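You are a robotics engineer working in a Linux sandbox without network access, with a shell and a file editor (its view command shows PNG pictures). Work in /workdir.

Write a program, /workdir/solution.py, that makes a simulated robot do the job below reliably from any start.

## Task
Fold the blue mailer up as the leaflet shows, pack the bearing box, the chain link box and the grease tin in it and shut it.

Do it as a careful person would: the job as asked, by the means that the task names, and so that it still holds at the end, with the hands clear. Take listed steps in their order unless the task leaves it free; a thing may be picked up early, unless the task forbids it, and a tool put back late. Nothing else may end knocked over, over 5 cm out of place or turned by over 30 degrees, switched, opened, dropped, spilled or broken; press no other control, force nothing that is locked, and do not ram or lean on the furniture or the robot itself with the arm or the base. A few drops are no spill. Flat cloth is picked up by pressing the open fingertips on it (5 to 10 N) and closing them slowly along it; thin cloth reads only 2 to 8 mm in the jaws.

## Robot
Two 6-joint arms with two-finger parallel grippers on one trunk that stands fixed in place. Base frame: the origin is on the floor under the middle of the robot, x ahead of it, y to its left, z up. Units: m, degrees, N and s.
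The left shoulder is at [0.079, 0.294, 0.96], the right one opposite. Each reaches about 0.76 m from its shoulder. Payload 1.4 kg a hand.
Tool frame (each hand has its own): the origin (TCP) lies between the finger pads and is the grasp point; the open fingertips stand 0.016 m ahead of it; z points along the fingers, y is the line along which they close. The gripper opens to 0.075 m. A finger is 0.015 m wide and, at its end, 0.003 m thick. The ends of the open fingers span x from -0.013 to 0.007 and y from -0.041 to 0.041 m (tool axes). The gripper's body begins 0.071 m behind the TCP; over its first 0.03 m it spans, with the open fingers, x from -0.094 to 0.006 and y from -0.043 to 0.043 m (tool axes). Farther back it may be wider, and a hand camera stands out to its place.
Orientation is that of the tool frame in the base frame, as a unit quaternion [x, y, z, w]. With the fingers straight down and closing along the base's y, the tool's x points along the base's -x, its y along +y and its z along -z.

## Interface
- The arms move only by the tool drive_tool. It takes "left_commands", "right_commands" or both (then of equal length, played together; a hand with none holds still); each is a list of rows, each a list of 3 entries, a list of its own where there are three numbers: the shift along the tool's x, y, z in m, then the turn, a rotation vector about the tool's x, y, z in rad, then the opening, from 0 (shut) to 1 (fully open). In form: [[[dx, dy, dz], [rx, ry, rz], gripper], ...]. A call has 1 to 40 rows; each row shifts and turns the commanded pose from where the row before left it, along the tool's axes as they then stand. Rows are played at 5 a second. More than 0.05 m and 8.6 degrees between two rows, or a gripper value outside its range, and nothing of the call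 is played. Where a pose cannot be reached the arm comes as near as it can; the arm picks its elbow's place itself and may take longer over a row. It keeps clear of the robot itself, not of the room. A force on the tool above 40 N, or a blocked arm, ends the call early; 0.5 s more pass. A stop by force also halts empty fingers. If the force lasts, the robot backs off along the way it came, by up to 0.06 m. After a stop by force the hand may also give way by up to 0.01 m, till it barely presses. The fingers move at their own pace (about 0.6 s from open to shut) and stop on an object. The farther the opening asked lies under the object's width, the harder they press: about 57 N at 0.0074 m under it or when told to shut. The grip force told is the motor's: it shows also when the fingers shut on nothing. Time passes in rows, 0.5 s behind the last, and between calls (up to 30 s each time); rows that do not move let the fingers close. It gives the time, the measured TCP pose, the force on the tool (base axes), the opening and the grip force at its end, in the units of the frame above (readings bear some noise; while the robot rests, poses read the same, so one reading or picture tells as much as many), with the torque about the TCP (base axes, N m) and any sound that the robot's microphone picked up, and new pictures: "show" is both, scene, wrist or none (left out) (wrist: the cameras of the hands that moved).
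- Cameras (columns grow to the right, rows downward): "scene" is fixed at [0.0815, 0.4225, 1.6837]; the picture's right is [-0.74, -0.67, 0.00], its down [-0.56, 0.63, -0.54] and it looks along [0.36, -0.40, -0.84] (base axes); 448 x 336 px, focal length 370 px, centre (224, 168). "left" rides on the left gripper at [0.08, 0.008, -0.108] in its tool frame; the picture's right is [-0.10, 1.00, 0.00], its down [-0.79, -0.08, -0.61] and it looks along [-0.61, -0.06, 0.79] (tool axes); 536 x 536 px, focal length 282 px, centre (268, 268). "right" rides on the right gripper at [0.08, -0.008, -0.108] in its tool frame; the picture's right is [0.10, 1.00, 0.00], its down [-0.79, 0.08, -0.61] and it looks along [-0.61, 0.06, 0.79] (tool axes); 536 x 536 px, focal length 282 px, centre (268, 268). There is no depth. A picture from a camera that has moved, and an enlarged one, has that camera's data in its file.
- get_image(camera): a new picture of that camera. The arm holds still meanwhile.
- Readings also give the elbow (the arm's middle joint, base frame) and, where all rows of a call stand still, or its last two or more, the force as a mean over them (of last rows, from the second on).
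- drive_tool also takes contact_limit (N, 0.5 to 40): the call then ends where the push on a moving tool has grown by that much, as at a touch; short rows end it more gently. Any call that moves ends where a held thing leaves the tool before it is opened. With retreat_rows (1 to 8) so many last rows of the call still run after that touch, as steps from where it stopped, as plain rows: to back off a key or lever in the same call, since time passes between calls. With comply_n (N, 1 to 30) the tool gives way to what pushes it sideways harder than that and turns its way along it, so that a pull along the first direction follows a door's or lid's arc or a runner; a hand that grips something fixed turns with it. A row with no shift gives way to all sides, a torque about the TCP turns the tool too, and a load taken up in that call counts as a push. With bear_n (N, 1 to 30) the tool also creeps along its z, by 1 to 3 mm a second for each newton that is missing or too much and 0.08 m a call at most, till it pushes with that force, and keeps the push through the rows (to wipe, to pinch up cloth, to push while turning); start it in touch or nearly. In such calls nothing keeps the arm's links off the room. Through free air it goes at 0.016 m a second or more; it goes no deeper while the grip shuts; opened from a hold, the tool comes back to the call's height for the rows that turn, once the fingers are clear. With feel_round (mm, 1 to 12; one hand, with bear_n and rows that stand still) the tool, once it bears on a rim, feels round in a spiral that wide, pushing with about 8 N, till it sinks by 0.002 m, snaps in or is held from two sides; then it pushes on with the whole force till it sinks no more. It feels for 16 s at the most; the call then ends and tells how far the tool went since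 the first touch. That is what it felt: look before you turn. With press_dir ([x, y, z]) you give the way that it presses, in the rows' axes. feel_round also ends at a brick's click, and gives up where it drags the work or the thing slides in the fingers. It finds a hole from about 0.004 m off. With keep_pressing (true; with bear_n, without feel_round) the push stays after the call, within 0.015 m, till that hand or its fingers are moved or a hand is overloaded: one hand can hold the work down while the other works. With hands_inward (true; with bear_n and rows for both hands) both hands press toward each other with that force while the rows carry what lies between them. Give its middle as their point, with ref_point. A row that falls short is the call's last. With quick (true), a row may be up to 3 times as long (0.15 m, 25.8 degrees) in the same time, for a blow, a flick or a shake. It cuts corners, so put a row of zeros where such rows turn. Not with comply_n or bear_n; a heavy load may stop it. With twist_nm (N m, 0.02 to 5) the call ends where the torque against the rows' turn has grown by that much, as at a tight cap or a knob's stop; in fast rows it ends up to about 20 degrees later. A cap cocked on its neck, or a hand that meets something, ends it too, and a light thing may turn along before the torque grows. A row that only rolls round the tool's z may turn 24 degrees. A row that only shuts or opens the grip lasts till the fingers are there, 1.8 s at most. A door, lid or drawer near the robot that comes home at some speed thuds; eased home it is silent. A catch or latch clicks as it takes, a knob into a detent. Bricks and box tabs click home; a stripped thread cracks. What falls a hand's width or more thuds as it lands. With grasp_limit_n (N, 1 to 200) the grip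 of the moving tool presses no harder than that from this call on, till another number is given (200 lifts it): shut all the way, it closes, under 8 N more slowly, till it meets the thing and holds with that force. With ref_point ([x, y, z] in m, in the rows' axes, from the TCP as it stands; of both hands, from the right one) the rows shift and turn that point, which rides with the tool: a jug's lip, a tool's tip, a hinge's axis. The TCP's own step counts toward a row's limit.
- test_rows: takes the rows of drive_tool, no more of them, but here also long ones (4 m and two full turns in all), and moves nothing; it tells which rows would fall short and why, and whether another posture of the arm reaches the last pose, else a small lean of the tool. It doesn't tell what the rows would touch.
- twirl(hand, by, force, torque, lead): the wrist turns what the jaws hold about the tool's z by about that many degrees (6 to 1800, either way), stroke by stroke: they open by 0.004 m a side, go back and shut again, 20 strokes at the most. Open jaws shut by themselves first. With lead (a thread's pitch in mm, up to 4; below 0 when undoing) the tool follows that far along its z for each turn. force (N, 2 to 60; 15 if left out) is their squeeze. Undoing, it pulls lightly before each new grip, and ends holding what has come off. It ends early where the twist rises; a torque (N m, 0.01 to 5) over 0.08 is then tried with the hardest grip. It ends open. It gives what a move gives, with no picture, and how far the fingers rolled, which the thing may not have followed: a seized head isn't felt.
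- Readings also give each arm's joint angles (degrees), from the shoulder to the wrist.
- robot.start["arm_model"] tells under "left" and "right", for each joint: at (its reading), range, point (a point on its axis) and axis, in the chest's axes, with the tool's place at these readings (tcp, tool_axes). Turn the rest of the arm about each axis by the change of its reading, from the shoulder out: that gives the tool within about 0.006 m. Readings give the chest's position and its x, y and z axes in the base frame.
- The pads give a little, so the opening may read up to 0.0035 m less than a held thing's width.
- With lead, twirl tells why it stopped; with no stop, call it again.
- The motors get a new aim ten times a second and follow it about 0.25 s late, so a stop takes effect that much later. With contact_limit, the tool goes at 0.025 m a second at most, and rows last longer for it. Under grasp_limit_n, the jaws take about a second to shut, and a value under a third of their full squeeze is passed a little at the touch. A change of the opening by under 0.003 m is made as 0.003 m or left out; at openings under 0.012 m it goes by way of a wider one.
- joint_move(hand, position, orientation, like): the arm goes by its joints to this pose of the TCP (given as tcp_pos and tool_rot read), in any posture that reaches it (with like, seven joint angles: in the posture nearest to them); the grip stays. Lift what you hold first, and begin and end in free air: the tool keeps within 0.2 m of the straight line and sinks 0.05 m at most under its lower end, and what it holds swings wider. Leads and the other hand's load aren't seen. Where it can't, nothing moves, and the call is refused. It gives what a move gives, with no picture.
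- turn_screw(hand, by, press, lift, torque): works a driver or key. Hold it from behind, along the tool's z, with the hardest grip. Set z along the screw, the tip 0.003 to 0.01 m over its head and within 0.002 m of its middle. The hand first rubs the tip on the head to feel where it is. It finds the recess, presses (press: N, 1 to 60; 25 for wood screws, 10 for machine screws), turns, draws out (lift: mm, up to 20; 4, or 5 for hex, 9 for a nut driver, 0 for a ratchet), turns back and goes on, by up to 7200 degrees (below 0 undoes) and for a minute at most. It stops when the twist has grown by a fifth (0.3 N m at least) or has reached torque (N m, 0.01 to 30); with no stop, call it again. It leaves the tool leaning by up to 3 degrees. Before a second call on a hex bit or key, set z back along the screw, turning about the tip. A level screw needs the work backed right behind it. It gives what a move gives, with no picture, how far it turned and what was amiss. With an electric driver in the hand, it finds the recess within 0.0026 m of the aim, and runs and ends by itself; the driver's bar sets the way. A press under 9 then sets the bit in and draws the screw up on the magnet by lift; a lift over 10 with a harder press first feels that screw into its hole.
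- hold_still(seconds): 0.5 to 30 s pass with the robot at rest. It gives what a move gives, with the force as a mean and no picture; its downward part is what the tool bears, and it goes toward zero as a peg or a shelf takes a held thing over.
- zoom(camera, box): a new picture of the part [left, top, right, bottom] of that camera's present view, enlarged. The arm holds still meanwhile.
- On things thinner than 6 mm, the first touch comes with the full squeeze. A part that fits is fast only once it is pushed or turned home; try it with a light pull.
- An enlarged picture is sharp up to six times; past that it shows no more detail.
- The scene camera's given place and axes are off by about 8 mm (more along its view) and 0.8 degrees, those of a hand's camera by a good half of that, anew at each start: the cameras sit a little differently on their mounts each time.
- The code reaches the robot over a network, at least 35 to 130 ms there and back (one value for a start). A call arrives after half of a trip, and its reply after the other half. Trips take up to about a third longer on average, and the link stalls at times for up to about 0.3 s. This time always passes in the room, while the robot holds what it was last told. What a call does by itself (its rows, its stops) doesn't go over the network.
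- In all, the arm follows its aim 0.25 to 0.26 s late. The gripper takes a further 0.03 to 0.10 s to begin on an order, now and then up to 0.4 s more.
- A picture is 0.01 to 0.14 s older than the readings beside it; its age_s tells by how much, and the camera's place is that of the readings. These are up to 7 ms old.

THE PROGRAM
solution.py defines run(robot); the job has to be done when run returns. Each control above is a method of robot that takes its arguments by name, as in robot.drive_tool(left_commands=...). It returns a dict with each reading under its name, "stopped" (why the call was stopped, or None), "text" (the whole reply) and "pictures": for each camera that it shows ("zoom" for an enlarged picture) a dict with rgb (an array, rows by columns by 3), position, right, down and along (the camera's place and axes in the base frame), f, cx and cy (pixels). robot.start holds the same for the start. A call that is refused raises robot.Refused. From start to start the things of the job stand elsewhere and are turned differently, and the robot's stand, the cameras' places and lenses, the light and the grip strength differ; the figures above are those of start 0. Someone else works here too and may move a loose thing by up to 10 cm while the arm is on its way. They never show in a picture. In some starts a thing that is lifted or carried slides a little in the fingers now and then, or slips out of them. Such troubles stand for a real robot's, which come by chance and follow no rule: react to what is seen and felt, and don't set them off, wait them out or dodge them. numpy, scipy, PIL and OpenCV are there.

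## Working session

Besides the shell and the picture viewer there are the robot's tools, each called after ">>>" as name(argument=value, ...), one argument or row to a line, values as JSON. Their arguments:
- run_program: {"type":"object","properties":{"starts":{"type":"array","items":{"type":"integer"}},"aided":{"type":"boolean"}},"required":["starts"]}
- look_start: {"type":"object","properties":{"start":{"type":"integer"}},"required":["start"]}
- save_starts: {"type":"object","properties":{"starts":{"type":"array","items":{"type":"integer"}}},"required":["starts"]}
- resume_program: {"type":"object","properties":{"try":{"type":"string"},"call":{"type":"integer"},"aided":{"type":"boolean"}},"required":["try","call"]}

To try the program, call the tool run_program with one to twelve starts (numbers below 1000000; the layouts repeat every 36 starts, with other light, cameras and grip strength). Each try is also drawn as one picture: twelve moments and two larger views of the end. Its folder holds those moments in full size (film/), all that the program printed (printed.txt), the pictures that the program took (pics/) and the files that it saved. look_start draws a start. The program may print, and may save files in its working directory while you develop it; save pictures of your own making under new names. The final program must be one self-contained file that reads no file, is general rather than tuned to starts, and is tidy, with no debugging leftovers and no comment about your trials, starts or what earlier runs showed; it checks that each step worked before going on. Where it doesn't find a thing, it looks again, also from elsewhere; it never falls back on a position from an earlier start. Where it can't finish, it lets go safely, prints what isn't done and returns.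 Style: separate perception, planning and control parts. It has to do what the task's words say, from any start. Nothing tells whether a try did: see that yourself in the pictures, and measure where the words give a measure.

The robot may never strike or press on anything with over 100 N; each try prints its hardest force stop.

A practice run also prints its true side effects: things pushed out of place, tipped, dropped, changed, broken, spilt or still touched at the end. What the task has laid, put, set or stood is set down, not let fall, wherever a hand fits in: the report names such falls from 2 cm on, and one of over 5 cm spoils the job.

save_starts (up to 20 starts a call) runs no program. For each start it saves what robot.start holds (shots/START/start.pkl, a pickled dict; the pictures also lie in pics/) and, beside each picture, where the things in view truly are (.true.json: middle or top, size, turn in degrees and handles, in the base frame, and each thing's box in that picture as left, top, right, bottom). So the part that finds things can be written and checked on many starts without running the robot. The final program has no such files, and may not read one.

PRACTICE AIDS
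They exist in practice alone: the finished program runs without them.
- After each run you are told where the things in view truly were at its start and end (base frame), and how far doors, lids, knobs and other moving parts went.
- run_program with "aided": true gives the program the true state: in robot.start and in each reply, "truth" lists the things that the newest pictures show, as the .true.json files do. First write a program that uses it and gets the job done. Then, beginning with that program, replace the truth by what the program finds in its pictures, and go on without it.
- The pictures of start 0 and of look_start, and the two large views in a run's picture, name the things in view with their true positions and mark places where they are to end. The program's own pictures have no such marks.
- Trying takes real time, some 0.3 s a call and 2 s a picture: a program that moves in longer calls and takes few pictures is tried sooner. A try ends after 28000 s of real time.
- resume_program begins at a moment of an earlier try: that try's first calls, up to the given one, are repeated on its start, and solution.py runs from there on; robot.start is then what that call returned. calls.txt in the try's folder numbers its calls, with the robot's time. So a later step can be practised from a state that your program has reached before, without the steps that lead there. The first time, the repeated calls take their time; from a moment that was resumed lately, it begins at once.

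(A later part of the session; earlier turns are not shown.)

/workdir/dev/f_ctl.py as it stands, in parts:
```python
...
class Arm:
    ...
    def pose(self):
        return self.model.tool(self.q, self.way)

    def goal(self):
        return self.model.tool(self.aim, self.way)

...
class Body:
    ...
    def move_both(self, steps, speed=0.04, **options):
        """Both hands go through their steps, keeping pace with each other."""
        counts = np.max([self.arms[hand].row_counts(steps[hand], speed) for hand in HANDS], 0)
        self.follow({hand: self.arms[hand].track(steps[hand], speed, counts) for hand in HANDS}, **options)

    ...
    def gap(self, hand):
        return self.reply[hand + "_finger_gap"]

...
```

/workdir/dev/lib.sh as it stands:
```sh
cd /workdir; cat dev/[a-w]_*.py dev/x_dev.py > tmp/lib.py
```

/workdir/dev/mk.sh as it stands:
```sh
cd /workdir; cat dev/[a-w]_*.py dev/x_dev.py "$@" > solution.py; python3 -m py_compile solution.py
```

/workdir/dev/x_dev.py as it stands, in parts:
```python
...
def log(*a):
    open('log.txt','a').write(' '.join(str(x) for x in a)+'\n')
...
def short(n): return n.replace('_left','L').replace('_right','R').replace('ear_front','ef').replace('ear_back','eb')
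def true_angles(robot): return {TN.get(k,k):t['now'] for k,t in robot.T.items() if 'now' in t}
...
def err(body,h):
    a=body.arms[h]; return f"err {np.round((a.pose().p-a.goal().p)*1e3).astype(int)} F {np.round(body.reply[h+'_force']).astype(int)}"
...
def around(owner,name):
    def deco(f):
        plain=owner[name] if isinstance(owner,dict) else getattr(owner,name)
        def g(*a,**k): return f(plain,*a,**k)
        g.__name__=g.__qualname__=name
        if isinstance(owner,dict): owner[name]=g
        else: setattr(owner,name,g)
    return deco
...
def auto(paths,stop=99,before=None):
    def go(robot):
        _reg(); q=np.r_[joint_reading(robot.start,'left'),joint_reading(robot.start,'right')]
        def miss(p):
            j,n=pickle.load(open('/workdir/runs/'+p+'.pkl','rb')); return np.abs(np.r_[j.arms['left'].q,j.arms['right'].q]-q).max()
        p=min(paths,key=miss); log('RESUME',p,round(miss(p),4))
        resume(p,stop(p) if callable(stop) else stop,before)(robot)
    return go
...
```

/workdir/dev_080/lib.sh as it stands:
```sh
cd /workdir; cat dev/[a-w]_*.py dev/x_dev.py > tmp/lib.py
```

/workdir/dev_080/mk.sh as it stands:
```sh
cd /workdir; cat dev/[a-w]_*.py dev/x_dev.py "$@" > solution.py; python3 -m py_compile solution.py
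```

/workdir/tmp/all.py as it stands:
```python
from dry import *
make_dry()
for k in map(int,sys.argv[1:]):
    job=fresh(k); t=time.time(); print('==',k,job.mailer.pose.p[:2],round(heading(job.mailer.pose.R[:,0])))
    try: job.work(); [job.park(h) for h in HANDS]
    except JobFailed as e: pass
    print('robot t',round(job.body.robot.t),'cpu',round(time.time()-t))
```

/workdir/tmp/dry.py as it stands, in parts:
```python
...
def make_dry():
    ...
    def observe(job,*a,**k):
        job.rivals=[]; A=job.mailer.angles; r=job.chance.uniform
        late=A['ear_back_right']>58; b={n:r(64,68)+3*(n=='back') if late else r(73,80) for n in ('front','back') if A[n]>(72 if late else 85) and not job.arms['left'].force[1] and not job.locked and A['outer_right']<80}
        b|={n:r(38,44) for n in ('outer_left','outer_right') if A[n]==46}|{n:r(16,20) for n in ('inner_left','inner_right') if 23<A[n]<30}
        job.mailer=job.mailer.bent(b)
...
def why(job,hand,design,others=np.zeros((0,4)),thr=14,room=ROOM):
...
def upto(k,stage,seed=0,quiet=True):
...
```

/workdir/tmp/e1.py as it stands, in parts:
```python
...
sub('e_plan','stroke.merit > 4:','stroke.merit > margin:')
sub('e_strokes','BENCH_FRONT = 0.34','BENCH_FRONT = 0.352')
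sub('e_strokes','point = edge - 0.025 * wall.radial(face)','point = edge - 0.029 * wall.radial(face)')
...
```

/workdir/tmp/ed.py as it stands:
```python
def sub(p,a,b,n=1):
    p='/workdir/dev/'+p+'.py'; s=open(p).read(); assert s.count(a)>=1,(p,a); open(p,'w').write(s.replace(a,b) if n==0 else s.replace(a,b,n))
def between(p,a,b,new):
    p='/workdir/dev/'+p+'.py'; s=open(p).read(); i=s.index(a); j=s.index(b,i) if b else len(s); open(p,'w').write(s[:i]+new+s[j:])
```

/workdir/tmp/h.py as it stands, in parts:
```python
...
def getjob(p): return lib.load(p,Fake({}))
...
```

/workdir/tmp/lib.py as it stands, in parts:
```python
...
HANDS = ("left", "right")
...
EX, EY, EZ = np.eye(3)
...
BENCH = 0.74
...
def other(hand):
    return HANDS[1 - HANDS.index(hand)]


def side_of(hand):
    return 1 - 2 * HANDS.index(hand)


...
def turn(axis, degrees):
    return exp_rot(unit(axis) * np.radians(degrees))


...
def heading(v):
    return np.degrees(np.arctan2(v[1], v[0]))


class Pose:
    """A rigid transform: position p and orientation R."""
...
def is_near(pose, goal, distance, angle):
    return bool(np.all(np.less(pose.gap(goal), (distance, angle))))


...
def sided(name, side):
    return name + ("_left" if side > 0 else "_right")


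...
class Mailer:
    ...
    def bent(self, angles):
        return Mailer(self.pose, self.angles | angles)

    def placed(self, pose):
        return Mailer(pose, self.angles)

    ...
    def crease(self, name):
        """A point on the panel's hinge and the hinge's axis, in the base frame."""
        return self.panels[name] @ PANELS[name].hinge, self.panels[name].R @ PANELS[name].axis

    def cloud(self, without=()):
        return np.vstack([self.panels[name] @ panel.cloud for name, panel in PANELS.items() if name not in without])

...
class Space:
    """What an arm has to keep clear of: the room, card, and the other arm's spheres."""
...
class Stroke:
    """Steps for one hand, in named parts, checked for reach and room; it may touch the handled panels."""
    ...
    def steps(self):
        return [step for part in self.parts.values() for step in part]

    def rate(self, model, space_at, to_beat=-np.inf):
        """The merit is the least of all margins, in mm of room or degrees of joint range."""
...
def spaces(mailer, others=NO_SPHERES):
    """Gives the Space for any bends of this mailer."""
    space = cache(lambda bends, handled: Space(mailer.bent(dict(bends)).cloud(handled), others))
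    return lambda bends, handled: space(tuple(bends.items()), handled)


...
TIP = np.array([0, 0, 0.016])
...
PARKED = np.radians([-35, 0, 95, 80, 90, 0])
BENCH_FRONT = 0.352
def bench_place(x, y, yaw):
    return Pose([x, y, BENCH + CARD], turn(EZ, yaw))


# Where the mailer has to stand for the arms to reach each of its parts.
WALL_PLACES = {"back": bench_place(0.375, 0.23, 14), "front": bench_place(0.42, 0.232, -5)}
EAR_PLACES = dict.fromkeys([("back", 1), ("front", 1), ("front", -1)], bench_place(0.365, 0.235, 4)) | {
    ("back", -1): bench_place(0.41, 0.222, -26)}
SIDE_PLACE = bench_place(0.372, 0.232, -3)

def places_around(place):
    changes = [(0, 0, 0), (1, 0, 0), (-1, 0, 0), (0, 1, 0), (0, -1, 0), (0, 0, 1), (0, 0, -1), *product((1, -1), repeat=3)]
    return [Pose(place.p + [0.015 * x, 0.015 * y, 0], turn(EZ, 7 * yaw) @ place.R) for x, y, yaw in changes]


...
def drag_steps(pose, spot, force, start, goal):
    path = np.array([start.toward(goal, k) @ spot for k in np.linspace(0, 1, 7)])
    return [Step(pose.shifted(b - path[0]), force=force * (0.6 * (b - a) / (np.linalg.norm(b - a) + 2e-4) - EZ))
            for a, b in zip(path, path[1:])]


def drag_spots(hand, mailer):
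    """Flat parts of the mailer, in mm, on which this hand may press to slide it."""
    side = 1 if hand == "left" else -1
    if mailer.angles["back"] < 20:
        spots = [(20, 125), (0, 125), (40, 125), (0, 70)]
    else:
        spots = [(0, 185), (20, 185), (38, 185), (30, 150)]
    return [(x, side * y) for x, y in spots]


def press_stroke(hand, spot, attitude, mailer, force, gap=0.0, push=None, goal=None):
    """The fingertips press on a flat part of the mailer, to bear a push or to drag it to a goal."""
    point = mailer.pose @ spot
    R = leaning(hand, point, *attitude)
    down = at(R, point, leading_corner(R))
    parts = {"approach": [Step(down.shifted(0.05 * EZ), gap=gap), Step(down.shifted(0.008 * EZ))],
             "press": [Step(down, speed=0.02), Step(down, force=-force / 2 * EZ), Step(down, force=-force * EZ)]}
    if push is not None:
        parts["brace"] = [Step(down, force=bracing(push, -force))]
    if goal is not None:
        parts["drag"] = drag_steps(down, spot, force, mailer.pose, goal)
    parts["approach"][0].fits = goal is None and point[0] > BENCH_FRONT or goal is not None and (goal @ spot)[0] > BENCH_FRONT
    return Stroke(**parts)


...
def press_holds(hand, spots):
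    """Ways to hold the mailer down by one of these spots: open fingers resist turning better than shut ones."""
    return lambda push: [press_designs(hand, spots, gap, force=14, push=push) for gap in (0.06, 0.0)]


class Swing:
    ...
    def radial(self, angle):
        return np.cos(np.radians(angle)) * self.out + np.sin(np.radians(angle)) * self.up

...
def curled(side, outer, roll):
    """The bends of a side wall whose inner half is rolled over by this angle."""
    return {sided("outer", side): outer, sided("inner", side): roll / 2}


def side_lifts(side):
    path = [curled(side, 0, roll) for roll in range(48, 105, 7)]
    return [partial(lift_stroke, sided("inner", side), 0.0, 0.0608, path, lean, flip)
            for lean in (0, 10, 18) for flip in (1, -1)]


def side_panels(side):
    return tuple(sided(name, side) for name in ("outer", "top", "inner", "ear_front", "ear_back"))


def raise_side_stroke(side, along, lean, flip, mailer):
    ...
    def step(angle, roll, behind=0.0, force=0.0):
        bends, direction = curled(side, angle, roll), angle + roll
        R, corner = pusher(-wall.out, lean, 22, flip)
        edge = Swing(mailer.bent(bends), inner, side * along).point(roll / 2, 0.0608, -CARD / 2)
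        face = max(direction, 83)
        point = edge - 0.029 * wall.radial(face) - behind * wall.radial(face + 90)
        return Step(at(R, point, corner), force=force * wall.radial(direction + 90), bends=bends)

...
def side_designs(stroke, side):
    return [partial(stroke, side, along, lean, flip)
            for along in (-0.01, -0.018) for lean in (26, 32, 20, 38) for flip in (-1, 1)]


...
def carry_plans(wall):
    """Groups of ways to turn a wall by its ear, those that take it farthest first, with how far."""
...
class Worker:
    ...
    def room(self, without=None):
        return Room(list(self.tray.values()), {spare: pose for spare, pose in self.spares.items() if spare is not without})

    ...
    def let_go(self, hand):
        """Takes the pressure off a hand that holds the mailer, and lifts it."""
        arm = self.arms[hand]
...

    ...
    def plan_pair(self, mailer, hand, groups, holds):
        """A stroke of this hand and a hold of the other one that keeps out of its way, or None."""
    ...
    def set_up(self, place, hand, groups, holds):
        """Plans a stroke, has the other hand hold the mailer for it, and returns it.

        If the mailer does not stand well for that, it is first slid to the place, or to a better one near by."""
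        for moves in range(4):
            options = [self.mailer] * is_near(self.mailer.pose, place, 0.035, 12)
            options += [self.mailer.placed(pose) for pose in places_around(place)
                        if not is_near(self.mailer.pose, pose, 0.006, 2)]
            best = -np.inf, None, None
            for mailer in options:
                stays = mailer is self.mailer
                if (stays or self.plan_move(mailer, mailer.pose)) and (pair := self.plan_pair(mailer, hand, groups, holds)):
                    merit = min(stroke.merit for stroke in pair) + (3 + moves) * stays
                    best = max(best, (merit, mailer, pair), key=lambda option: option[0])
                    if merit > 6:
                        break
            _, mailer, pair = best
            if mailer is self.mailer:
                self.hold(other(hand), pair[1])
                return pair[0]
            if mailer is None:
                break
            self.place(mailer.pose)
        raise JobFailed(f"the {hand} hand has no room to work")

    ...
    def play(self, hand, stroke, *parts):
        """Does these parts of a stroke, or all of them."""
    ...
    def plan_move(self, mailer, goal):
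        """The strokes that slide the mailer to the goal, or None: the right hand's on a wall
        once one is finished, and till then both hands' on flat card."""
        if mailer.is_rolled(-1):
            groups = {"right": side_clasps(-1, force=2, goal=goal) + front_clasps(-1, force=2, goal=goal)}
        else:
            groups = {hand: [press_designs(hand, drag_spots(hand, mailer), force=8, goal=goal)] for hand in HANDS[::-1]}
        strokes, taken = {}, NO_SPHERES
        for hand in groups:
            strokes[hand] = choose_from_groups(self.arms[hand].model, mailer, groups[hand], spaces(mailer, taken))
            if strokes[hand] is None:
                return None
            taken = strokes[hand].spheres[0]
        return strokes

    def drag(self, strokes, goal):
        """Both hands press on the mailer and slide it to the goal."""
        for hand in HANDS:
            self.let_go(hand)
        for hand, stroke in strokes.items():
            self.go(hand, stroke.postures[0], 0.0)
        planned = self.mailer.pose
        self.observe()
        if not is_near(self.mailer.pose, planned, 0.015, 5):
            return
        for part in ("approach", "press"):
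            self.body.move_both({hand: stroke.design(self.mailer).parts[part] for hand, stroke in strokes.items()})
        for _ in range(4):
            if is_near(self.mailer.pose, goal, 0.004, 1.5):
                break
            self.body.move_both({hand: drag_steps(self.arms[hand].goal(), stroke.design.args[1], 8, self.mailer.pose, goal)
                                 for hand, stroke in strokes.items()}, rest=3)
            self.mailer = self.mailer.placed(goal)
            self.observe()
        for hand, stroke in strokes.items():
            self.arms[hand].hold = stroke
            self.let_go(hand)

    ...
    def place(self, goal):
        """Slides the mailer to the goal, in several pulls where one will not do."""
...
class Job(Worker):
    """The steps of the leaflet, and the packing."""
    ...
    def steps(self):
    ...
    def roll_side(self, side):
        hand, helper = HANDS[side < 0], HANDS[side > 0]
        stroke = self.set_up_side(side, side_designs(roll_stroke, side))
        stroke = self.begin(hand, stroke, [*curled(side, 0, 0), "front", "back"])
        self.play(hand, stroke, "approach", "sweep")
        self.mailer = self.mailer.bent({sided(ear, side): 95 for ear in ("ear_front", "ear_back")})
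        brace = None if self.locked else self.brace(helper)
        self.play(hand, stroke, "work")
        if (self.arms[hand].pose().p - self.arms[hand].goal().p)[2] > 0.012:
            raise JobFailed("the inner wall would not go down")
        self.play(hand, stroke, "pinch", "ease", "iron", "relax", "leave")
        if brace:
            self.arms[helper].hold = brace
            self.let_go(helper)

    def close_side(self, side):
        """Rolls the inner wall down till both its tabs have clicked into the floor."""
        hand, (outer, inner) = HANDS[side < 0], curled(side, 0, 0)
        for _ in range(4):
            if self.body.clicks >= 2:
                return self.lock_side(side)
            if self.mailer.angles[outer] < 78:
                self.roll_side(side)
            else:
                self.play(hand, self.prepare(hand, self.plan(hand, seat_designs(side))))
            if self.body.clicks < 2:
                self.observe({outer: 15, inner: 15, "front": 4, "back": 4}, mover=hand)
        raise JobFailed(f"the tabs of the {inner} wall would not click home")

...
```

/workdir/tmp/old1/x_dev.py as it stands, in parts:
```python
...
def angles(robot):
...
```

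```bash
cd /workdir/tmp; rm -rf st; cat > q6.py <<'E'
from dry import *
make_dry()
job=upto(25,7); print(job.mailer.pose.p,heading(job.mailer.pose.R[:,0]),{short(n):round(v) for n,v in job.mailer.angles.items() if abs(v)>3})
for side,hand in ((-1,'right'),(1,'left')):
  for r in (42,48):
    job.mailer=job.mailer.placed(SIDE_PLACE).bent(curled(side,2,r))
    for d in side_designs(raise_side_stroke,side)[8:12]: why(job,hand,d,thr=9)
E
python3 q6.py | cut -c1-260
```

```text
[0.406  0.2249 0.743 ] -27.3992432740836 {'front': 67, 'back': 68, 'ebL': 74, 'efL': 74, 'ebR': 74, 'efR': 74}
raise_side -1 -0.018 26 -1 | 
raise_side -1 -0.018 26 1 | approach0:IK[51, 24, 150, -30, 95, 123] approach1:IK[51, 36, 149, -40, 95, 123] work0:IK[53, 36, 147, -38, 96, 123] work1:IK[54, 33, 144, -32, 97, 123] work2:IK[56, 33, 140, -27, 98, 123] work3:IK[57, 31, 138, -24, 98, 123] work4:IK
raise_side -1 -0.018 32 -1 | 
raise_side -1 -0.018 32 1 | approach0:IK[53, 28, 152, -39, 100, 123] approach1:IK[54, 40, 151, -50, 100, 123] work0:IK[55, 40, 148, -47, 101, 123] work1:IK[57, 36, 145, -40, 102, 123] work2:IK[58, 36, 141, -35, 103, 123] work3:IK[59, 33, 140, -31, 103, 123] wo
raise_side -1 -0.018 26 -1 | 
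raise_side -1 -0.018 26 1 | approach0:IK[52, 23, 149, -28, 95, 123] approach1:IK[52, 35, 149, -38, 95, 123] work0:IK[53, 35, 146, -36, 96, 123] work1:IK[55, 33, 143, -31, 97, 123] work2:IK[56, 33, 140, -27, 98, 123] work3:IK[57, 31, 138, -24, 98, 123] work4:IK
raise_side -1 -0.018 32 -1 | 
raise_side -1 -0.018 32 1 | approach0:IK[54, 26, 151, -37, 100, 123] approach1:IK[54, 39, 150, -48, 101, 123] work0:IK[55, 39, 148, -45, 101, 123] work1:IK[57, 36, 145, -39, 102, 123] work2:IK[58, 36, 141, -35, 103, 123] work3:IK[59, 33, 140, -31, 103, 123] wo
raise_side 1 -0.018 26 -1 | 
raise_side 1 -0.018 26 1 | approach0:IK[-48, 26, 125, 33, 56, 123] approach1:IK[-48, 33, 126, 25, 56, 122] work0:IK[-47, 32, 129, 23, 56, 124] work1:IK[-44, 26, 133, 22, 56, 124] work2:IK[-41, 23, 137, 20, 56, 124] work3:IK[-40, 19, 138, 21, 56, 124] work4:IK[
raise_side 1 -0.018 32 -1 | 
raise_side 1 -0.018 32 1 | approach0:IK[-50, 26, 128, 27, 51, 120] approach1:IK[-50, 34, 129, 19, 51, 120] work0:IK[-49, 33, 132, 16, 51, 121] work1:IK[-46, 27, 136, 15, 51, 124] work2:IK[-43, 24, 141, 12, 51, 124] work3:IK[-42, 20, 142, 14, 51, 124] work4:IK[
raise_side 1 -0.018 26 -1 | 
raise_side 1 -0.018 26 1 | approach0:IK[-48, 24, 126, 34, 56, 123] approach1:IK[-48, 32, 127, 25, 56, 123] work0:IK[-46, 30, 130, 23, 56, 124] work1:IK[-44, 26, 133, 22, 56, 124] work2:IK[-41, 23, 137, 20, 56, 124] work3:IK[-40, 19, 138, 21, 56, 124] work4:IK[
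raise_side 1 -0.018 32 -1 | 
raise_side 1 -0.018 32 1 | approach0:IK[-50, 25, 129, 28, 51, 120] approach1:IK[-50, 33, 130, 19, 51, 120] work0:IK[-48, 31, 133, 16, 51, 122] work1:IK[-46, 27, 137, 15, 51, 124] work2:IK[-43, 24, 141, 12, 51, 124] work3:IK[-42, 20, 142, 14, 51, 124] work4:IK[
```

```bash
cd /workdir/tmp; cat > e3.py <<'E'
from ed import *
sub('e_strokes','point = edge - 0.029 * wall.radial(face)','point = edge - min(0.029, edge[2] - BENCH - 0.012) * wall.radial(face)')
sub('e_strokes','''bench_place(0.375, 0.23, 14), "front": bench_place(0.42, 0.232, -5)''','''bench_place(0.375, 0.25, 14), "front": bench_place(0.42, 0.248, -5)''')
sub('e_strokes','bench_place(0.365, 0.235, 4)','bench_place(0.368, 0.248, 4)')
sub('e_strokes','bench_place(0.41, 0.222, -26)','bench_place(0.41, 0.243, -26)')
sub('e_strokes','bench_place(0.372, 0.232, -3)','bench_place(0.372, 0.25, -3)')
E
python3 e3.py; sh ../dev/lib.sh; cat > q7.py <<'E'
from dry import *
make_dry()
import lib
PL={'back':[(0.375,0.23,14),(0.375,0.25,14),(0.36,0.25,14),(0.375,0.25,20)],'front':[(0.42,0.232,-5),(0.42,0.248,-5),(0.435,0.248,-5)],'ear':[(0.365,0.235,4),(0.368,0.248,4),(0.368,0.248,-2),(0.368,0.248,10)],'ebr':[(0.41,0.222,-26),(0.41,0.243,-26),(0.41,0.243,-32)],'side':[(0.372,0.232,-3),(0.372,0.25,-3)]}
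lib.log=lambda *a:None
def merit(job,mailer,hand,groups,holds):
    p=job.plan_pair(mailer,hand,groups,holds); return '%d/%d'%(p[0].merit,p[1].merit) if p else '-'
for k in map(int,sys.argv[1:]):
    job=getjob(f'080_start{k}/s01'); M0=job.mailer
    for a in job.arms.values(): a.aim=a.q=a.command=PARKED.copy(); a.hold=None
    def row(name,key,shape,hand,groups,holds): print(k,name,[merit(job,shape.placed(bench_place(*p)),hand,groups,holds) for p in PL[key]],flush=True)
    row('carry back','back',M0.bent({'ear_back_left':50}),'left',[d for t,d in carry_plans('back')],press_holds('right',[(0,-190),(16,-190)]))
    row('carry back2','back',M0.bent({'back':42,'ear_back_left':42}),'left',[carry_plans('back')[0][1]],press_holds('right',[(0,-190),(16,-190)]))
    row('carry front','front',M0.bent({'back':78,'ear_front_left':50}),'left',[d for t,d in carry_plans('front')],press_holds('right',[(0,-190),(16,-190)]))
    M=getjob(f'080_start{k}/s03').mailer
    for (wall,side),key in zip(EAR_PLACES,('ear','ear','ear','ebr')):
        ear=sided('ear_'+wall,side); hand=HANDS[side<0]; down=-np.sign(M.crease(ear)[1][2])
        row(ear,key,M,hand,[partial(steered_designs,partial(push_stroke,ear,down*l,0.044,140,0.03)) for l in (0.012,0.0,-0.005)],press_holds(other(hand),[(x,-190*side) for x in (0,16,32)]))
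        M=M.bent({ear:72})
    M=M.bent({'front':65,'back':69})
    for side in (-1,1):
        hand=HANDS[side<0]; holds=press_holds(HANDS[side > 0], [(x, -y * side) for y in (25, 40, 55) for x in (0, -8)])
        row('lift','side',M,hand,[side_lifts(side)],holds); row('raise','side',M.bent(curled(side,2,38)),hand,[side_designs(raise_side_stroke,side)],holds); M=M.bent(curled(side,44,42))
    row('roll','side',M,'right',[side_designs(roll_stroke,-1)],press_holds('left', [(x, y) for y in (25, 40, 55) for x in (0, -8)]))
    row('reroll','side',M.bent(curled(-1,50,100)),'right',[side_designs(roll_stroke,-1)],press_holds('left', [(x, y) for y in (25, 40, 55) for x in (0, -8)]))
E
(timeout 570 python3 q7.py 3 25 > o3.txt 2>&1 &  timeout 570 python3 q7.py 6 13 > o25.txt 2>&1; wait); paste <(cut -c1-70 o3.txt) <(cut -c1-70 o25.txt) | column -t -s$'\t'
```

```text
bash: column: command not found
```

```bash
cd /workdir/tmp; cat o3.txt o25.txt | tr -d "'," | sort -k2,3 -s | cut -c1-70
```

```text
3 carry back [4/14 15/21 6/16 8/28]
25 carry back [15/22 16/22 12/26 5/12]
6 carry back [14/22 15/21 5/16 7/29]
13 carry back [13/22 14/20 11/25 5/29]
3 carry back2 [13/12 9/12 8/12 11/12]
25 carry back2 [12/12 11/12 11/12 10/12]
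6 carry back2 [12/12 12/12 11/12 10/12]
13 carry back2 [12/12 13/12 14/12 10/12]
3 carry front [6/20 6/21 14/22]
25 carry front [3/20 3/21 11/22]
6 carry front [5/20 1/21 13/22]
13 carry front [0/20 - 8/22]
13 ear_back_left [12/13 12/29 6/13 12/27]
25 ear_back_left [12/14 12/28 6/16 16/28]
6 ear_back_left [12/14 12/28 8/15 12/27]
3 ear_back_left [16/13 16/28 10/16 16/28]
25 ear_back_right [12/21 11/19 9/13]
13 ear_back_right [12/21 12/19 9/15]
6 ear_back_right [12/23 11/22 9/15]
3 ear_back_right [13/24 12/22 8/15]
13 ear_front_left [13/13 15/29 12/13 -]
6 ear_front_left [15/14 12/28 17/15 -]
3 ear_front_left [16/13 11/28 19/16 4/28]
25 ear_front_left [16/14 13/28 18/16 -]
13 ear_front_right [10/28 13/28 7/28 13/20]
6 ear_front_right [13/28 12/28 6/28 19/20]
3 ear_front_right [14/26 12/28 5/28 18/20]
25 ear_front_right [22/27 24/28 7/28 13/20]
3 lift [16/22 16/22]
25 lift [16/22 16/22]
6 lift [16/22 16/22]
13 lift [16/22 16/22]
3 lift [8/24 16/26]
25 lift [8/24 16/26]
6 lift [8/24 16/26]
13 lift [8/24 16/26]
3 raise [18/13 22/12]
25 raise [18/13 22/12]
6 raise [18/13 22/12]
13 raise [18/21 22/20]
3 raise [41/15 22/15]
13 raise [41/15 29/15]
25 raise [42/15 23/15]
6 raise [42/15 25/15]
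6 reroll [11/15 5/14]
13 reroll [11/8 5/13]
25 reroll [11/9 5/14]
3 reroll [14/15 7/13]
6 roll [11/15 5/14]
13 roll [11/8 5/13]
25 roll [11/9 5/14]
3 roll [14/15 7/13]
```

```bash
cd /workdir/tmp; cat > e4.py <<'E'
from ed import *
sub('e_strokes','bench_place(0.42, 0.248, -5)','bench_place(0.435, 0.248, -5)')
sub('e_strokes','bench_place(0.372, 0.25, -3)','bench_place(0.374, 0.236, -3)')
between('e_strokes','def drag_spots(','def press_stroke','''def floor_spots(side):
    return [(x, y * side) for y in (25, 40, 55) for x in (0, -8)]


def drag_spots(side, mailer):
    """Flat parts of the mailer, in mm, on which the hand of this side may press to slide it."""
    if any(mailer.angles[name] > 10 for name in curled(side, 0, 0)):
        return floor_spots(side)[::-1]
    if mailer.angles["back"] < 20:
        return [(x, y * side) for x, y in ((20, 125), (0, 125), (40, 125), (0, 70))]
    return [(x, y * side) for x, y in ((0, 185), (20, 185), (38, 185), (30, 150))]


''')
sub('g_job','drag_spots(hand, mailer), force=8','drag_spots(side_of(hand), mailer), force=8')
sub('g_job','press_holds(HANDS[side > 0], [(x, -y * side) for y in (25, 40, 55) for x in (0, -8)])','press_holds(HANDS[side > 0], floor_spots(-side))')
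between('g_job','''        for _ in range(4):
            if is_near(self.mailer.pose, goal, 0.004, 1.5):''','''            self.mailer = self.mailer.placed(goal)''','''        for _ in range(4):
            pulls = {hand: self.pull(hand, stroke.design.args[1], goal) for hand, stroke in strokes.items()}
            if is_near(self.mailer.pose, goal, 0.004, 1.5) or not all(pulls.values()):
                break
            self.body.move_both(pulls, rest=3)
''')
sub('g_job','''    def drag(self, strokes, goal):''','''    def pull(self, hand, spot, goal):
        """The steps by which a pressing hand drags its spot along to the goal; None if it is off the spot or lacks room."""
        arm = self.arms[hand]
        stroke = Stroke(drag=drag_steps(arm.goal(), spot, 8, self.mailer.pose, goal))
        stroke.rate(arm.model, spaces(self.mailer.placed(goal)) if False else lambda *_: Space(self.mailer.cloud()[:1] - EZ))
        if stroke.merit > 0 and np.linalg.norm(arm.goal() @ TIP - self.mailer.pose @ spot) < 0.028:
            return stroke.steps()
        return None

    def drag(self, strokes, goal):''')
sub('g_job','spaces(self.mailer.placed(goal)) if False else lambda *_: Space(self.mailer.cloud()[:1] - EZ))','lambda *_: Space(np.zeros((0, 3))))')
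sub('g_job','''            options = [self.mailer] * is_near(self.mailer.pose, place, 0.035, 12)
''','''            options = [self.mailer] * (is_near(self.mailer.pose, place, 0.035, 12) and self.mailer.pose.p[0] > BENCH_FRONT)
''')
sub('e_strokes','''    return [Pose(place.p + [0.015 * x, 0.015 * y, 0], turn(EZ, 7 * yaw) @ place.R) for x, y, yaw in changes]''','''    places = [Pose(place.p + [0.015 * x, 0.015 * y, 0], turn(EZ, 7 * yaw) @ place.R) for x, y, yaw in changes]
    return [pose for pose in places if pose.p[0] > BENCH_FRONT + 0.005]''')
E
python3 e4.py; sh ../dev/lib.sh; python3 -c "
from scipy.spatial import cKDTree; import numpy as np
print(cKDTree(np.zeros((0,3))).query(np.ones((2,3)),distance_upper_bound=.1))"; (timeout 560 python3 all.py 3 > o3.txt 2>&1 &  timeout 560 python3 all.py 25 > o25.txt 2>&1; wait); grep -v "^plan.*m[1-9][0-9] *$\|^STAGE" o3.txt | cut -c1-110 | head -40;  grep -v "^plan.*m[1-9][0-9] *$\|^STAGE" o25.txt | cut -c1-110 | head -40
```

```text
(array([inf, inf]), array([0, 0]))
== 3 [0.465 0.179] 19
drag [0.375 0.25 ] 14 press right [ 0  -0.125 0  ] (50, -25, 90) m12 press left [0.02 0.125 0  ] (0, 0, 0) m28
Traceback (most recent call last):
  File "/workdir/tmp/all.py", line 5, in <module>
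    try: job.work(); [job.park(h) for h in HANDS]
         ~~~~~~~~^^
  File "/workdir/tmp/lib.py", line 2440, in work
    self.attempt(self.left_to_do[0][1])
    ~~~~~~~~~~~~^^^^^^^^^^^^^^^^^^^^^^^
  File "/workdir/tmp/lib.py", line 2820, in g
    def g(*a,**k): return f(plain,*a,**k)
                          ~^^^^^^^^^^^^^^
  File "/workdir/tmp/lib.py", line 2855, in _
    return plain(job,step)
  File "/workdir/tmp/lib.py", line 2449, in attempt
    return step()
  File "/workdir/tmp/lib.py", line 2496, in raise_wall
    self.perform("left", self.set_up(WALL_PLACES[wall], "left", groups, press_holds("right", spots)), watch)
                         ~~~~~~~~~~~^^^^^^^^^^^^^^^^^^^^^^^^^^^^^^^^^^^^^^^^^^^^^^^^^^^^^^^^^^^^^^^^
  File "/workdir/tmp/lib.py", line 2285, in set_up
    options = [self.mailer] * (is_near(self.mailer.pose, place, 0.035, 12) and self.mailer.pose.p[0] > BENCH_F
              ~~~~~~~~~~~~~~^~~~~~~~~~~~~~~~~~~~~~~~~~~~~~~~~~~~~~~~~~~~~~~~~~~~~~~~~~~~~~~~~~~~~~~~~~~~~~~~~~
TypeError: can't multiply sequence by non-int of type 'numpy.bool'
== 25 [0.427 0.276] 38
drag [0.375 0.25 ] 14 press right [ 0.02 -0.125 0  ] (50, 0, -45) m17 press left [0.02 0.125 0  ] (0, 0, 0) m2
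Traceback (most recent call last):
  File "/workdir/tmp/all.py", line 5, in <module>
    try: job.work(); [job.park(h) for h in HANDS]
         ~~~~~~~~^^
  File "/workdir/tmp/lib.py", line 2440, in work
    self.attempt(self.left_to_do[0][1])
    ~~~~~~~~~~~~^^^^^^^^^^^^^^^^^^^^^^^
  File "/workdir/tmp/lib.py", line 2820, in g
    def g(*a,**k): return f(plain,*a,**k)
                          ~^^^^^^^^^^^^^^
  File "/workdir/tmp/lib.py", line 2855, in _
    return plain(job,step)
  File "/workdir/tmp/lib.py", line 2449, in attempt
    return step()
  File "/workdir/tmp/lib.py", line 2496, in raise_wall
    self.perform("left", self.set_up(WALL_PLACES[wall], "left", groups, press_holds("right", spots)), watch)
                         ~~~~~~~~~~~^^^^^^^^^^^^^^^^^^^^^^^^^^^^^^^^^^^^^^^^^^^^^^^^^^^^^^^^^^^^^^^^
  File "/workdir/tmp/lib.py", line 2285, in set_up
    options = [self.mailer] * (is_near(self.mailer.pose, place, 0.035, 12) and self.mailer.pose.p[0] > BENCH_F
              ~~~~~~~~~~~~~~^~~~~~~~~~~~~~~~~~~~~~~~~~~~~~~~~~~~~~~~~~~~~~~~~~~~~~~~~~~~~~~~~~~~~~~~~~~~~~~~~~
TypeError: can't multiply sequence by non-int of type 'numpy.bool'
```

```bash
cd /workdir/tmp; cat > e5.py <<'E'
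from ed import *
sub('g_job','''            options = [self.mailer] * (is_near(self.mailer.pose, place, 0.035, 12) and self.mailer.pose.p[0] > BENCH_FRONT)
''','''            options = [self.mailer] if is_near(self.mailer.pose, place, 0.035, 12) and self.mailer.pose.p[0] > BENCH_FRONT else []
''')
sub('g_job','''        self.play(hand, stroke, "pinch", "ease", "iron", "relax", "leave")
        if brace:
            self.arms[helper].hold = brace
            self.let_go(helper)
''','''        self.play(hand, stroke, "pinch", "ease", "iron", "relax", "leave")
        self.rivals = [self.mailer.bent(curled(side, 50, 100) | dict.fromkeys(side_panels(side)[3:], 73))]
        if brace:
            self.arms[helper].hold = brace
            self.let_go(helper)
            self.mailer = self.mailer.bent(dict.fromkeys(side_panels(-side)[3:], 73))
            self.rivals = [self.rivals[0].bent({"front": 73, "back": 78} | dict.fromkeys(side_panels(-side)[3:], 73))]
''')
sub('g_job','''                self.observe({outer: 15, inner: 15, "front": 4, "back": 4}, mover=hand)''','''                self.observe({outer: 15, inner: 15, "front": 6, "back": 6}, mover=hand)''')
E
python3 e5.py; sh ../dev/lib.sh; timeout 400 python3 all.py 25 > o25.txt 2>&1;  grep -v "^plan.*m[1-9][0-9] *$\|^STAGE" o25.txt | cut -c1-110 | head -40
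cd ..; cat > dev/z1.py <<'E'
@around(Worker,'play')
def _(plain,job,hand,stroke,*parts):
    if stroke.design.func.__name__ not in ('roll_stroke','seat_stroke','brace_stroke'): return plain(job,hand,stroke,*parts)
    for name in parts or stroke.parts:
        plain(job,hand,stroke,name); T=true_angles(job.body.robot); s=stroke.design.args[0]
        log('     >',name,err(job.body,hand),'gap %.1f'%(job.body.gap(hand)*1e3),*['%.0f'%T.get(n,-99) for n in (sided('outer',s),sided('top',s),sided('inner',s),'front','back')])
Job.TRIES=2
run=auto(['080_start6/s09','080_start9/s09','080_start3/s07','080_start7/s07'],stop=11)
E
sh dev/mk.sh dev/z1.py
```

```text
== 25 [0.427 0.276] 38
drag [0.375 0.25 ] 14 press right [ 0.02 -0.125 0  ] (50, 0, -45) m17 press left [0.02 0.125 0  ] (0, 0, 0) m2
plan L NONE carry_stroke 
plan L NONE carry_stroke 
plan L carry back 39 1 ((46, 32), (75, 25), (90, 8), (110, -12), (130, -25), (165, -33)) m3 
drag [0.435 0.248] -5 press right [ 0  -0.185 0  ] (15, 0, 0) m21 press left [0  0.185 0  ] (15, -25, 90) m16
plan L NONE  
plan L NONE  
plan L NONE  
plan L NONE  
plan L NONE  
plan L NONE  
plan L NONE  
plan L NONE  
plan L NONE  
plan L NONE  
plan L NONE  
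plan L NONE  
plan L NONE  
plan L NONE  
plan L NONE  
plan L NONE  
plan L NONE  
plan L NONE  
plan L NONE  
plan L NONE  
plan L NONE  
plan L NONE  
plan L NONE  
plan L NONE  
plan L NONE  
plan L NONE  
plan L NONE  
plan L NONE  
plan L NONE  
plan L NONE  
FAIL the left hand has no room to work ['<module>', 'work', 'attempt', 'fold_ear', 'set_up']
robot t 266 cpu 105
```

```bash
cd /workdir/tmp; cat > q8.py <<'E'
from dry import *
for k in (1,2,3,5,6,7,9,13,18,20,21,25):
    print(k,*[{short(n):round(v) for n,v in getjob(f'080_start{k}/s0{s}').mailer.angles.items() if abs(v)>5} for s in (3,)], *[[round(getjob(f'080_start{k}/s0{s}').mailer.angles[n]) for n in ('front','back')] for s in (4,5,6,7)])
make_dry(); job=upto(25,3); print({short(n):round(v) for n,v in job.mailer.angles.items() if abs(v)>5})
E
rm -rf st; python3 q8.py | tr -d "'"
```

```text
1 {front: 75, back: 75, ebL: 6, ebR: -11} [74, 68] [69, 68] [68, 68] [69, 68]
2 {front: 73, back: 74, efL: -5, ebR: -11} [73, 71] [67, 71] [66, 71] [66, 68]
3 {front: 74, back: 76, ebL: 5, efL: -6, ebR: -11} [74, 72] [68, 72] [67, 72] [66, 70]
5 {front: 74, back: 75, ebR: -11} [74, 71] [69, 71] [67, 71] [68, 68]
6 {front: 73, back: 75, ebR: -11} [72, 70] [67, 71] [66, 70] [66, 69]
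7 {front: 74, back: 75, ebR: -11} [74, 71] [67, 71] [67, 70] [67, 68]
9 {front: 74, back: 75, efL: -5, ebR: -11} [75, 70] [68, 70] [67, 71] [68, 68]
13 {front: 74, back: 74, ebR: -11} [74, 71] [68, 71] [68, 71] [68, 68]
18 {front: 73, back: 75, ebR: -11} [74, 71] [67, 72] [66, 72] [66, 68]
20 {front: 73, back: 74, efL: -5, ebR: -11} [72, 70] [62, 70] [65, 70] [66, 69]
21 {front: 74, back: 75, efL: -5, ebR: -11} [74, 71] [68, 71] [67, 70] [67, 69]
25 {front: 74, back: 75, ebR: -11} [73, 70] [68, 70] [67, 70] [68, 67]
{front: 78, back: 73}
```

>>> resume_program(
  try="080_start6",
  call=321,
  aided=true,
)

```text
start 6: the program ran to its end; ended at 1044 s after 106 calls; force stops 0; side effects: spares mailer left back ear is still touched; spares mailer right inner is still touched; spares mailer left front ear is still touched; spares mailer flap is still touched; picture: runs/081_start6/film.png
truly, at the start (base frame, m): blue mailer middle [0.473, 0.274, 0.741], turned -62.0 degrees; bearing box middle [0.553, -0.098, 0.752], turned -95.0 degrees; blue mailer inside top [0.477, 0.276, 0.743], turned -62.0 degrees; chain link box middle [0.48, -0.086, 0.752], turned -102.0 degrees; grease tin middle [0.409, -0.074, 0.753], turned -99.0 degrees; blue mailer front wall middle [0.396, 0.232, 0.741], turned to 0.0 degrees (shut 90.0, open 0.0); blue mailer left front ear middle [0.343, 0.334, 0.741], turned to -0.0 degrees (shut 90.0, open 0.0); blue mailer right front ear middle [0.452, 0.132, 0.741], turned to -0.0 degrees (shut 90.0, open 0.0); blue mailer left outer wall middle [0.414, 0.384, 0.741], turned to -0.0 degrees (shut 90.0, open 0.0); blue mailer left wall top middle [0.398, 0.415, 0.741], turned to 0.0 degrees (shut 90.0, open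 0.0); blue mailer left inner wall middle [0.381, 0.445, 0.741], turned to 0.0 degrees (shut 90.0, open 0.0); blue mailer right outer wall middle [0.533, 0.164, 0.741], turned to -0.0 degrees (shut 90.0, open 0.0); blue mailer back wall middle [0.551, 0.316, 0.741], turned to -0.0 degrees (shut 90.0, open 0.0); blue mailer left back ear middle [0.495, 0.416, 0.741], turned to 0.0 degrees (shut 90.0, open 0.0); blue mailer right wall top middle [0.549, 0.133, 0.741], turned to 0.0 degrees (shut 90.0, open 0.0); blue mailer right inner wall middle [0.566, 0.103, 0.741], turned to 0.0 degrees (shut 90.0, open 0.0)
truly, at the end (base frame, m): blue mailer middle [0.384, 0.255, 0.741], turned -83.0 degrees; bearing box middle [0.552, -0.099, 0.752], turned -95.0 degrees; blue mailer inside top [0.388, 0.255, 0.743], turned -83.0 degrees; chain link box middle [0.479, -0.088, 0.752], turned -102.0 degrees; grease tin middle [0.408, -0.077, 0.753], turned -99.0 degrees; blue mailer right inner wall middle [0.395, 0.159, 0.807], turned to 85.2 degrees (shut 90.0, open 0.0); blue mailer left front ear middle [0.327, 0.352, 0.776], turned to 57.5 degrees (shut 90.0, open 0.0); blue mailer right wall top middle [0.399, 0.129, 0.798], turned to 27.4 degrees (shut 90.0, open 0.0); blue mailer left back ear middle [0.403, 0.352, 0.771], turned to 80.2 degrees (shut 90.0, open 0.0); blue mailer right outer wall middle [0.397, 0.145, 0.768], turned to 57.9 degrees (shut 90.0, open 0.0); blue mailer right back ear middle [0.424, 0.168, 0.771], turned to 88.4 degrees (shut 90.0, open 0.0); blue mailer right lid wing middle [0.451, 0.157, 0.86], turned to -1.4 degrees (shut 90.0, open 0.0); blue mailer right front ear middle [0.354, 0.158, 0.777], turned to 83.4 degrees (shut 90.0, open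 0.0); blue mailer left outer wall middle [0.369, 0.379, 0.742], turned to 0.1 degrees (shut 90.0, open 0.0); blue mailer left wall top middle [0.364, 0.413, 0.744], turned to 36.5 degrees (shut 90.0, open 0.0); blue mailer left lid wing middle [0.425, 0.366, 0.86], turned to 0.0 degrees (shut 90.0, open 0.0)
truly, parts that move: blue mailer front wall turns from 90 (shut) to 0 (open) degrees: 0 at the start, 0 to 139.6 on the way, 72.7 at the end; blue mailer left front ear turns from 90 (shut) to 0 (open) degrees: -0 at the start, -24.5 to 139.6 on the way, 57.5 at the end; blue mailer right front ear turns from 90 (shut) to 0 (open) degrees: -0 at the start, -4.5 to 143.7 on the way, 83.4 at the end; blue mailer left outer wall turns from 90 (shut) to 0 (open) degrees: -0 at the start, -0.1 to 70.9 on the way, 0.1 at the end; blue mailer left wall top turns from 90 (shut) to 0 (open) degrees: 0 at the start, -0.1 to 72.6 on the way, 36.5 at the end; blue mailer left inner wall turns from 90 (shut) to 0 (open) degrees: 0 at the start, -0.1 to 21.6 on the way, 7.1 at the end; blue mailer right outer wall turns from 90 (shut) to 0 (open) degrees: -0 at the start, -2.8 to 95.4 on the way, 57.9 at the end; blue mailer back wall turns from 90 (shut) to 0 (open) degrees: -0 at the start, -0 to 86.8 on the way, 76.5 at the end
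```

>>> resume_program(
  try="080_start3",
  call=246,
  aided=true,
)

```text
start 3: the program ran to its end; ended at 1177 s after 217 calls; force stops 0; side effects: spares mailer right inner is still touched; spares mailer left front ear is still touched; picture: runs/082_start3/film.png
truly, at the start (base frame, m): blue mailer middle [0.465, 0.179, 0.741], turned -71.0 degrees; bearing box middle [0.524, -0.175, 0.752], turned -86.0 degrees; blue mailer inside top [0.469, 0.181, 0.743], turned -71.0 degrees; chain link box middle [0.45, -0.175, 0.752], turned -93.0 degrees; grease tin middle [0.378, -0.175, 0.753], turned -90.0 degrees; blue mailer front wall middle [0.382, 0.151, 0.741], turned to 0.0 degrees (shut 90.0, open 0.0); blue mailer left front ear middle [0.346, 0.26, 0.741], turned to -0.0 degrees (shut 90.0, open 0.0); blue mailer left outer wall middle [0.425, 0.298, 0.741], turned to -0.0 degrees (shut 90.0, open 0.0); blue mailer left wall top middle [0.413, 0.331, 0.741], turned to 0.0 degrees (shut 90.0, open 0.0); blue mailer right front ear middle [0.42, 0.043, 0.741], turned to -0.0 degrees (shut 90.0, open 0.0); blue mailer left inner wall middle [0.402, 0.363, 0.741], turned to 0.0 degrees (shut 90.0, open 0.0); blue mailer back wall middle [0.548, 0.208, 0.741], turned to -0.0 degrees (shut 90.0, open 0.0); blue mailer left back ear middle [0.51, 0.316, 0.741], turned to 0.0 degrees (shut 90.0, open 0.0); blue mailer right outer wall middle [0.505, 0.061, 0.741], turned to -0.0 degrees (shut 90.0, open 0.0); blue mailer right wall top middle [0.517, 0.028, 0.741], turned to 0.0 degrees (shut 90.0, open 0.0); blue mailer right back ear middle [0.584, 0.099, 0.741], turned to 0.0 degrees (shut 90.0, open 0.0)
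truly, at the end (base frame, m): blue mailer middle [0.377, 0.239, 0.741], turned -96.0 degrees; bearing box middle [0.524, -0.175, 0.752], turned -86.0 degrees; blue mailer inside top [0.381, 0.239, 0.743], turned -96.0 degrees; chain link box middle [0.45, -0.175, 0.752], turned -93.0 degrees; grease tin middle [0.378, -0.175, 0.753], turned -90.0 degrees; blue mailer right wall top middle [0.368, 0.149, 0.807], turned to 43.5 degrees (shut 90.0, open 0.0); blue mailer left front ear middle [0.336, 0.35, 0.777], turned to 51.1 degrees (shut 90.0, open 0.0); blue mailer right inner wall middle [0.371, 0.182, 0.808], turned to 49.5 degrees (shut 90.0, open 0.0); blue mailer right outer wall middle [0.368, 0.147, 0.773], turned to 90.3 degrees (shut 90.0, open 0.0); blue mailer right front ear middle [0.321, 0.156, 0.78], turned to 94.3 degrees (shut 90.0, open 0.0); blue mailer right back ear middle [0.402, 0.146, 0.774], turned to 89.9 degrees (shut 90.0, open 0.0); blue mailer left outer wall middle [0.389, 0.362, 0.752], turned to 20.0 degrees (shut 90.0, open 0.0); blue mailer left wall top middle [0.393, 0.393, 0.766], turned to 39.1 degrees (shut 90.0, open 0.0); blue mailer left back ear middle [0.422, 0.334, 0.774], turned to 69.6 degrees (shut 90.0, open 0.0); blue mailer right lid wing middle [0.434, 0.128, 0.859], turned to -0.7 degrees (shut 90.0, open 0.0); blue mailer left inner wall middle [0.394, 0.407, 0.797], turned to 6.5 degrees (shut 90.0, open 0.0)
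truly, parts that move: blue mailer front wall turns from 90 (shut) to 0 (open) degrees: 0 at the start, 0 to 140.2 on the way, 64.1 at the end; blue mailer left front ear turns from 90 (shut) to 0 (open) degrees: -0 at the start, -25.6 to 143 on the way, 51.1 at the end; blue mailer left outer wall turns from 90 (shut) to 0 (open) degrees: -0 at the start, -1 to 85.2 on the way, 20 at the end; blue mailer left wall top turns from 90 (shut) to 0 (open) degrees: 0 at the start, -0.5 to 74.2 on the way, 39.1 at the end; blue mailer right front ear turns from 90 (shut) to 0 (open) degrees: -0 at the start, -5.5 to 146.7 on the way, 94.3 at the end; blue mailer left inner wall turns from 90 (shut) to 0 (open) degrees: 0 at the start, -0.4 to 18.7 on the way, 6.5 at the end; blue mailer back wall turns from 90 (shut) to 0 (open) degrees: -0 at the start, -0 to 131.2 on the way, 71.5 at the end; blue mailer left back ear turns from 90 (shut) to 0 (open) degrees: 0 at the start, -27.9 to 138.5 on the way, 69.6 at the end
```

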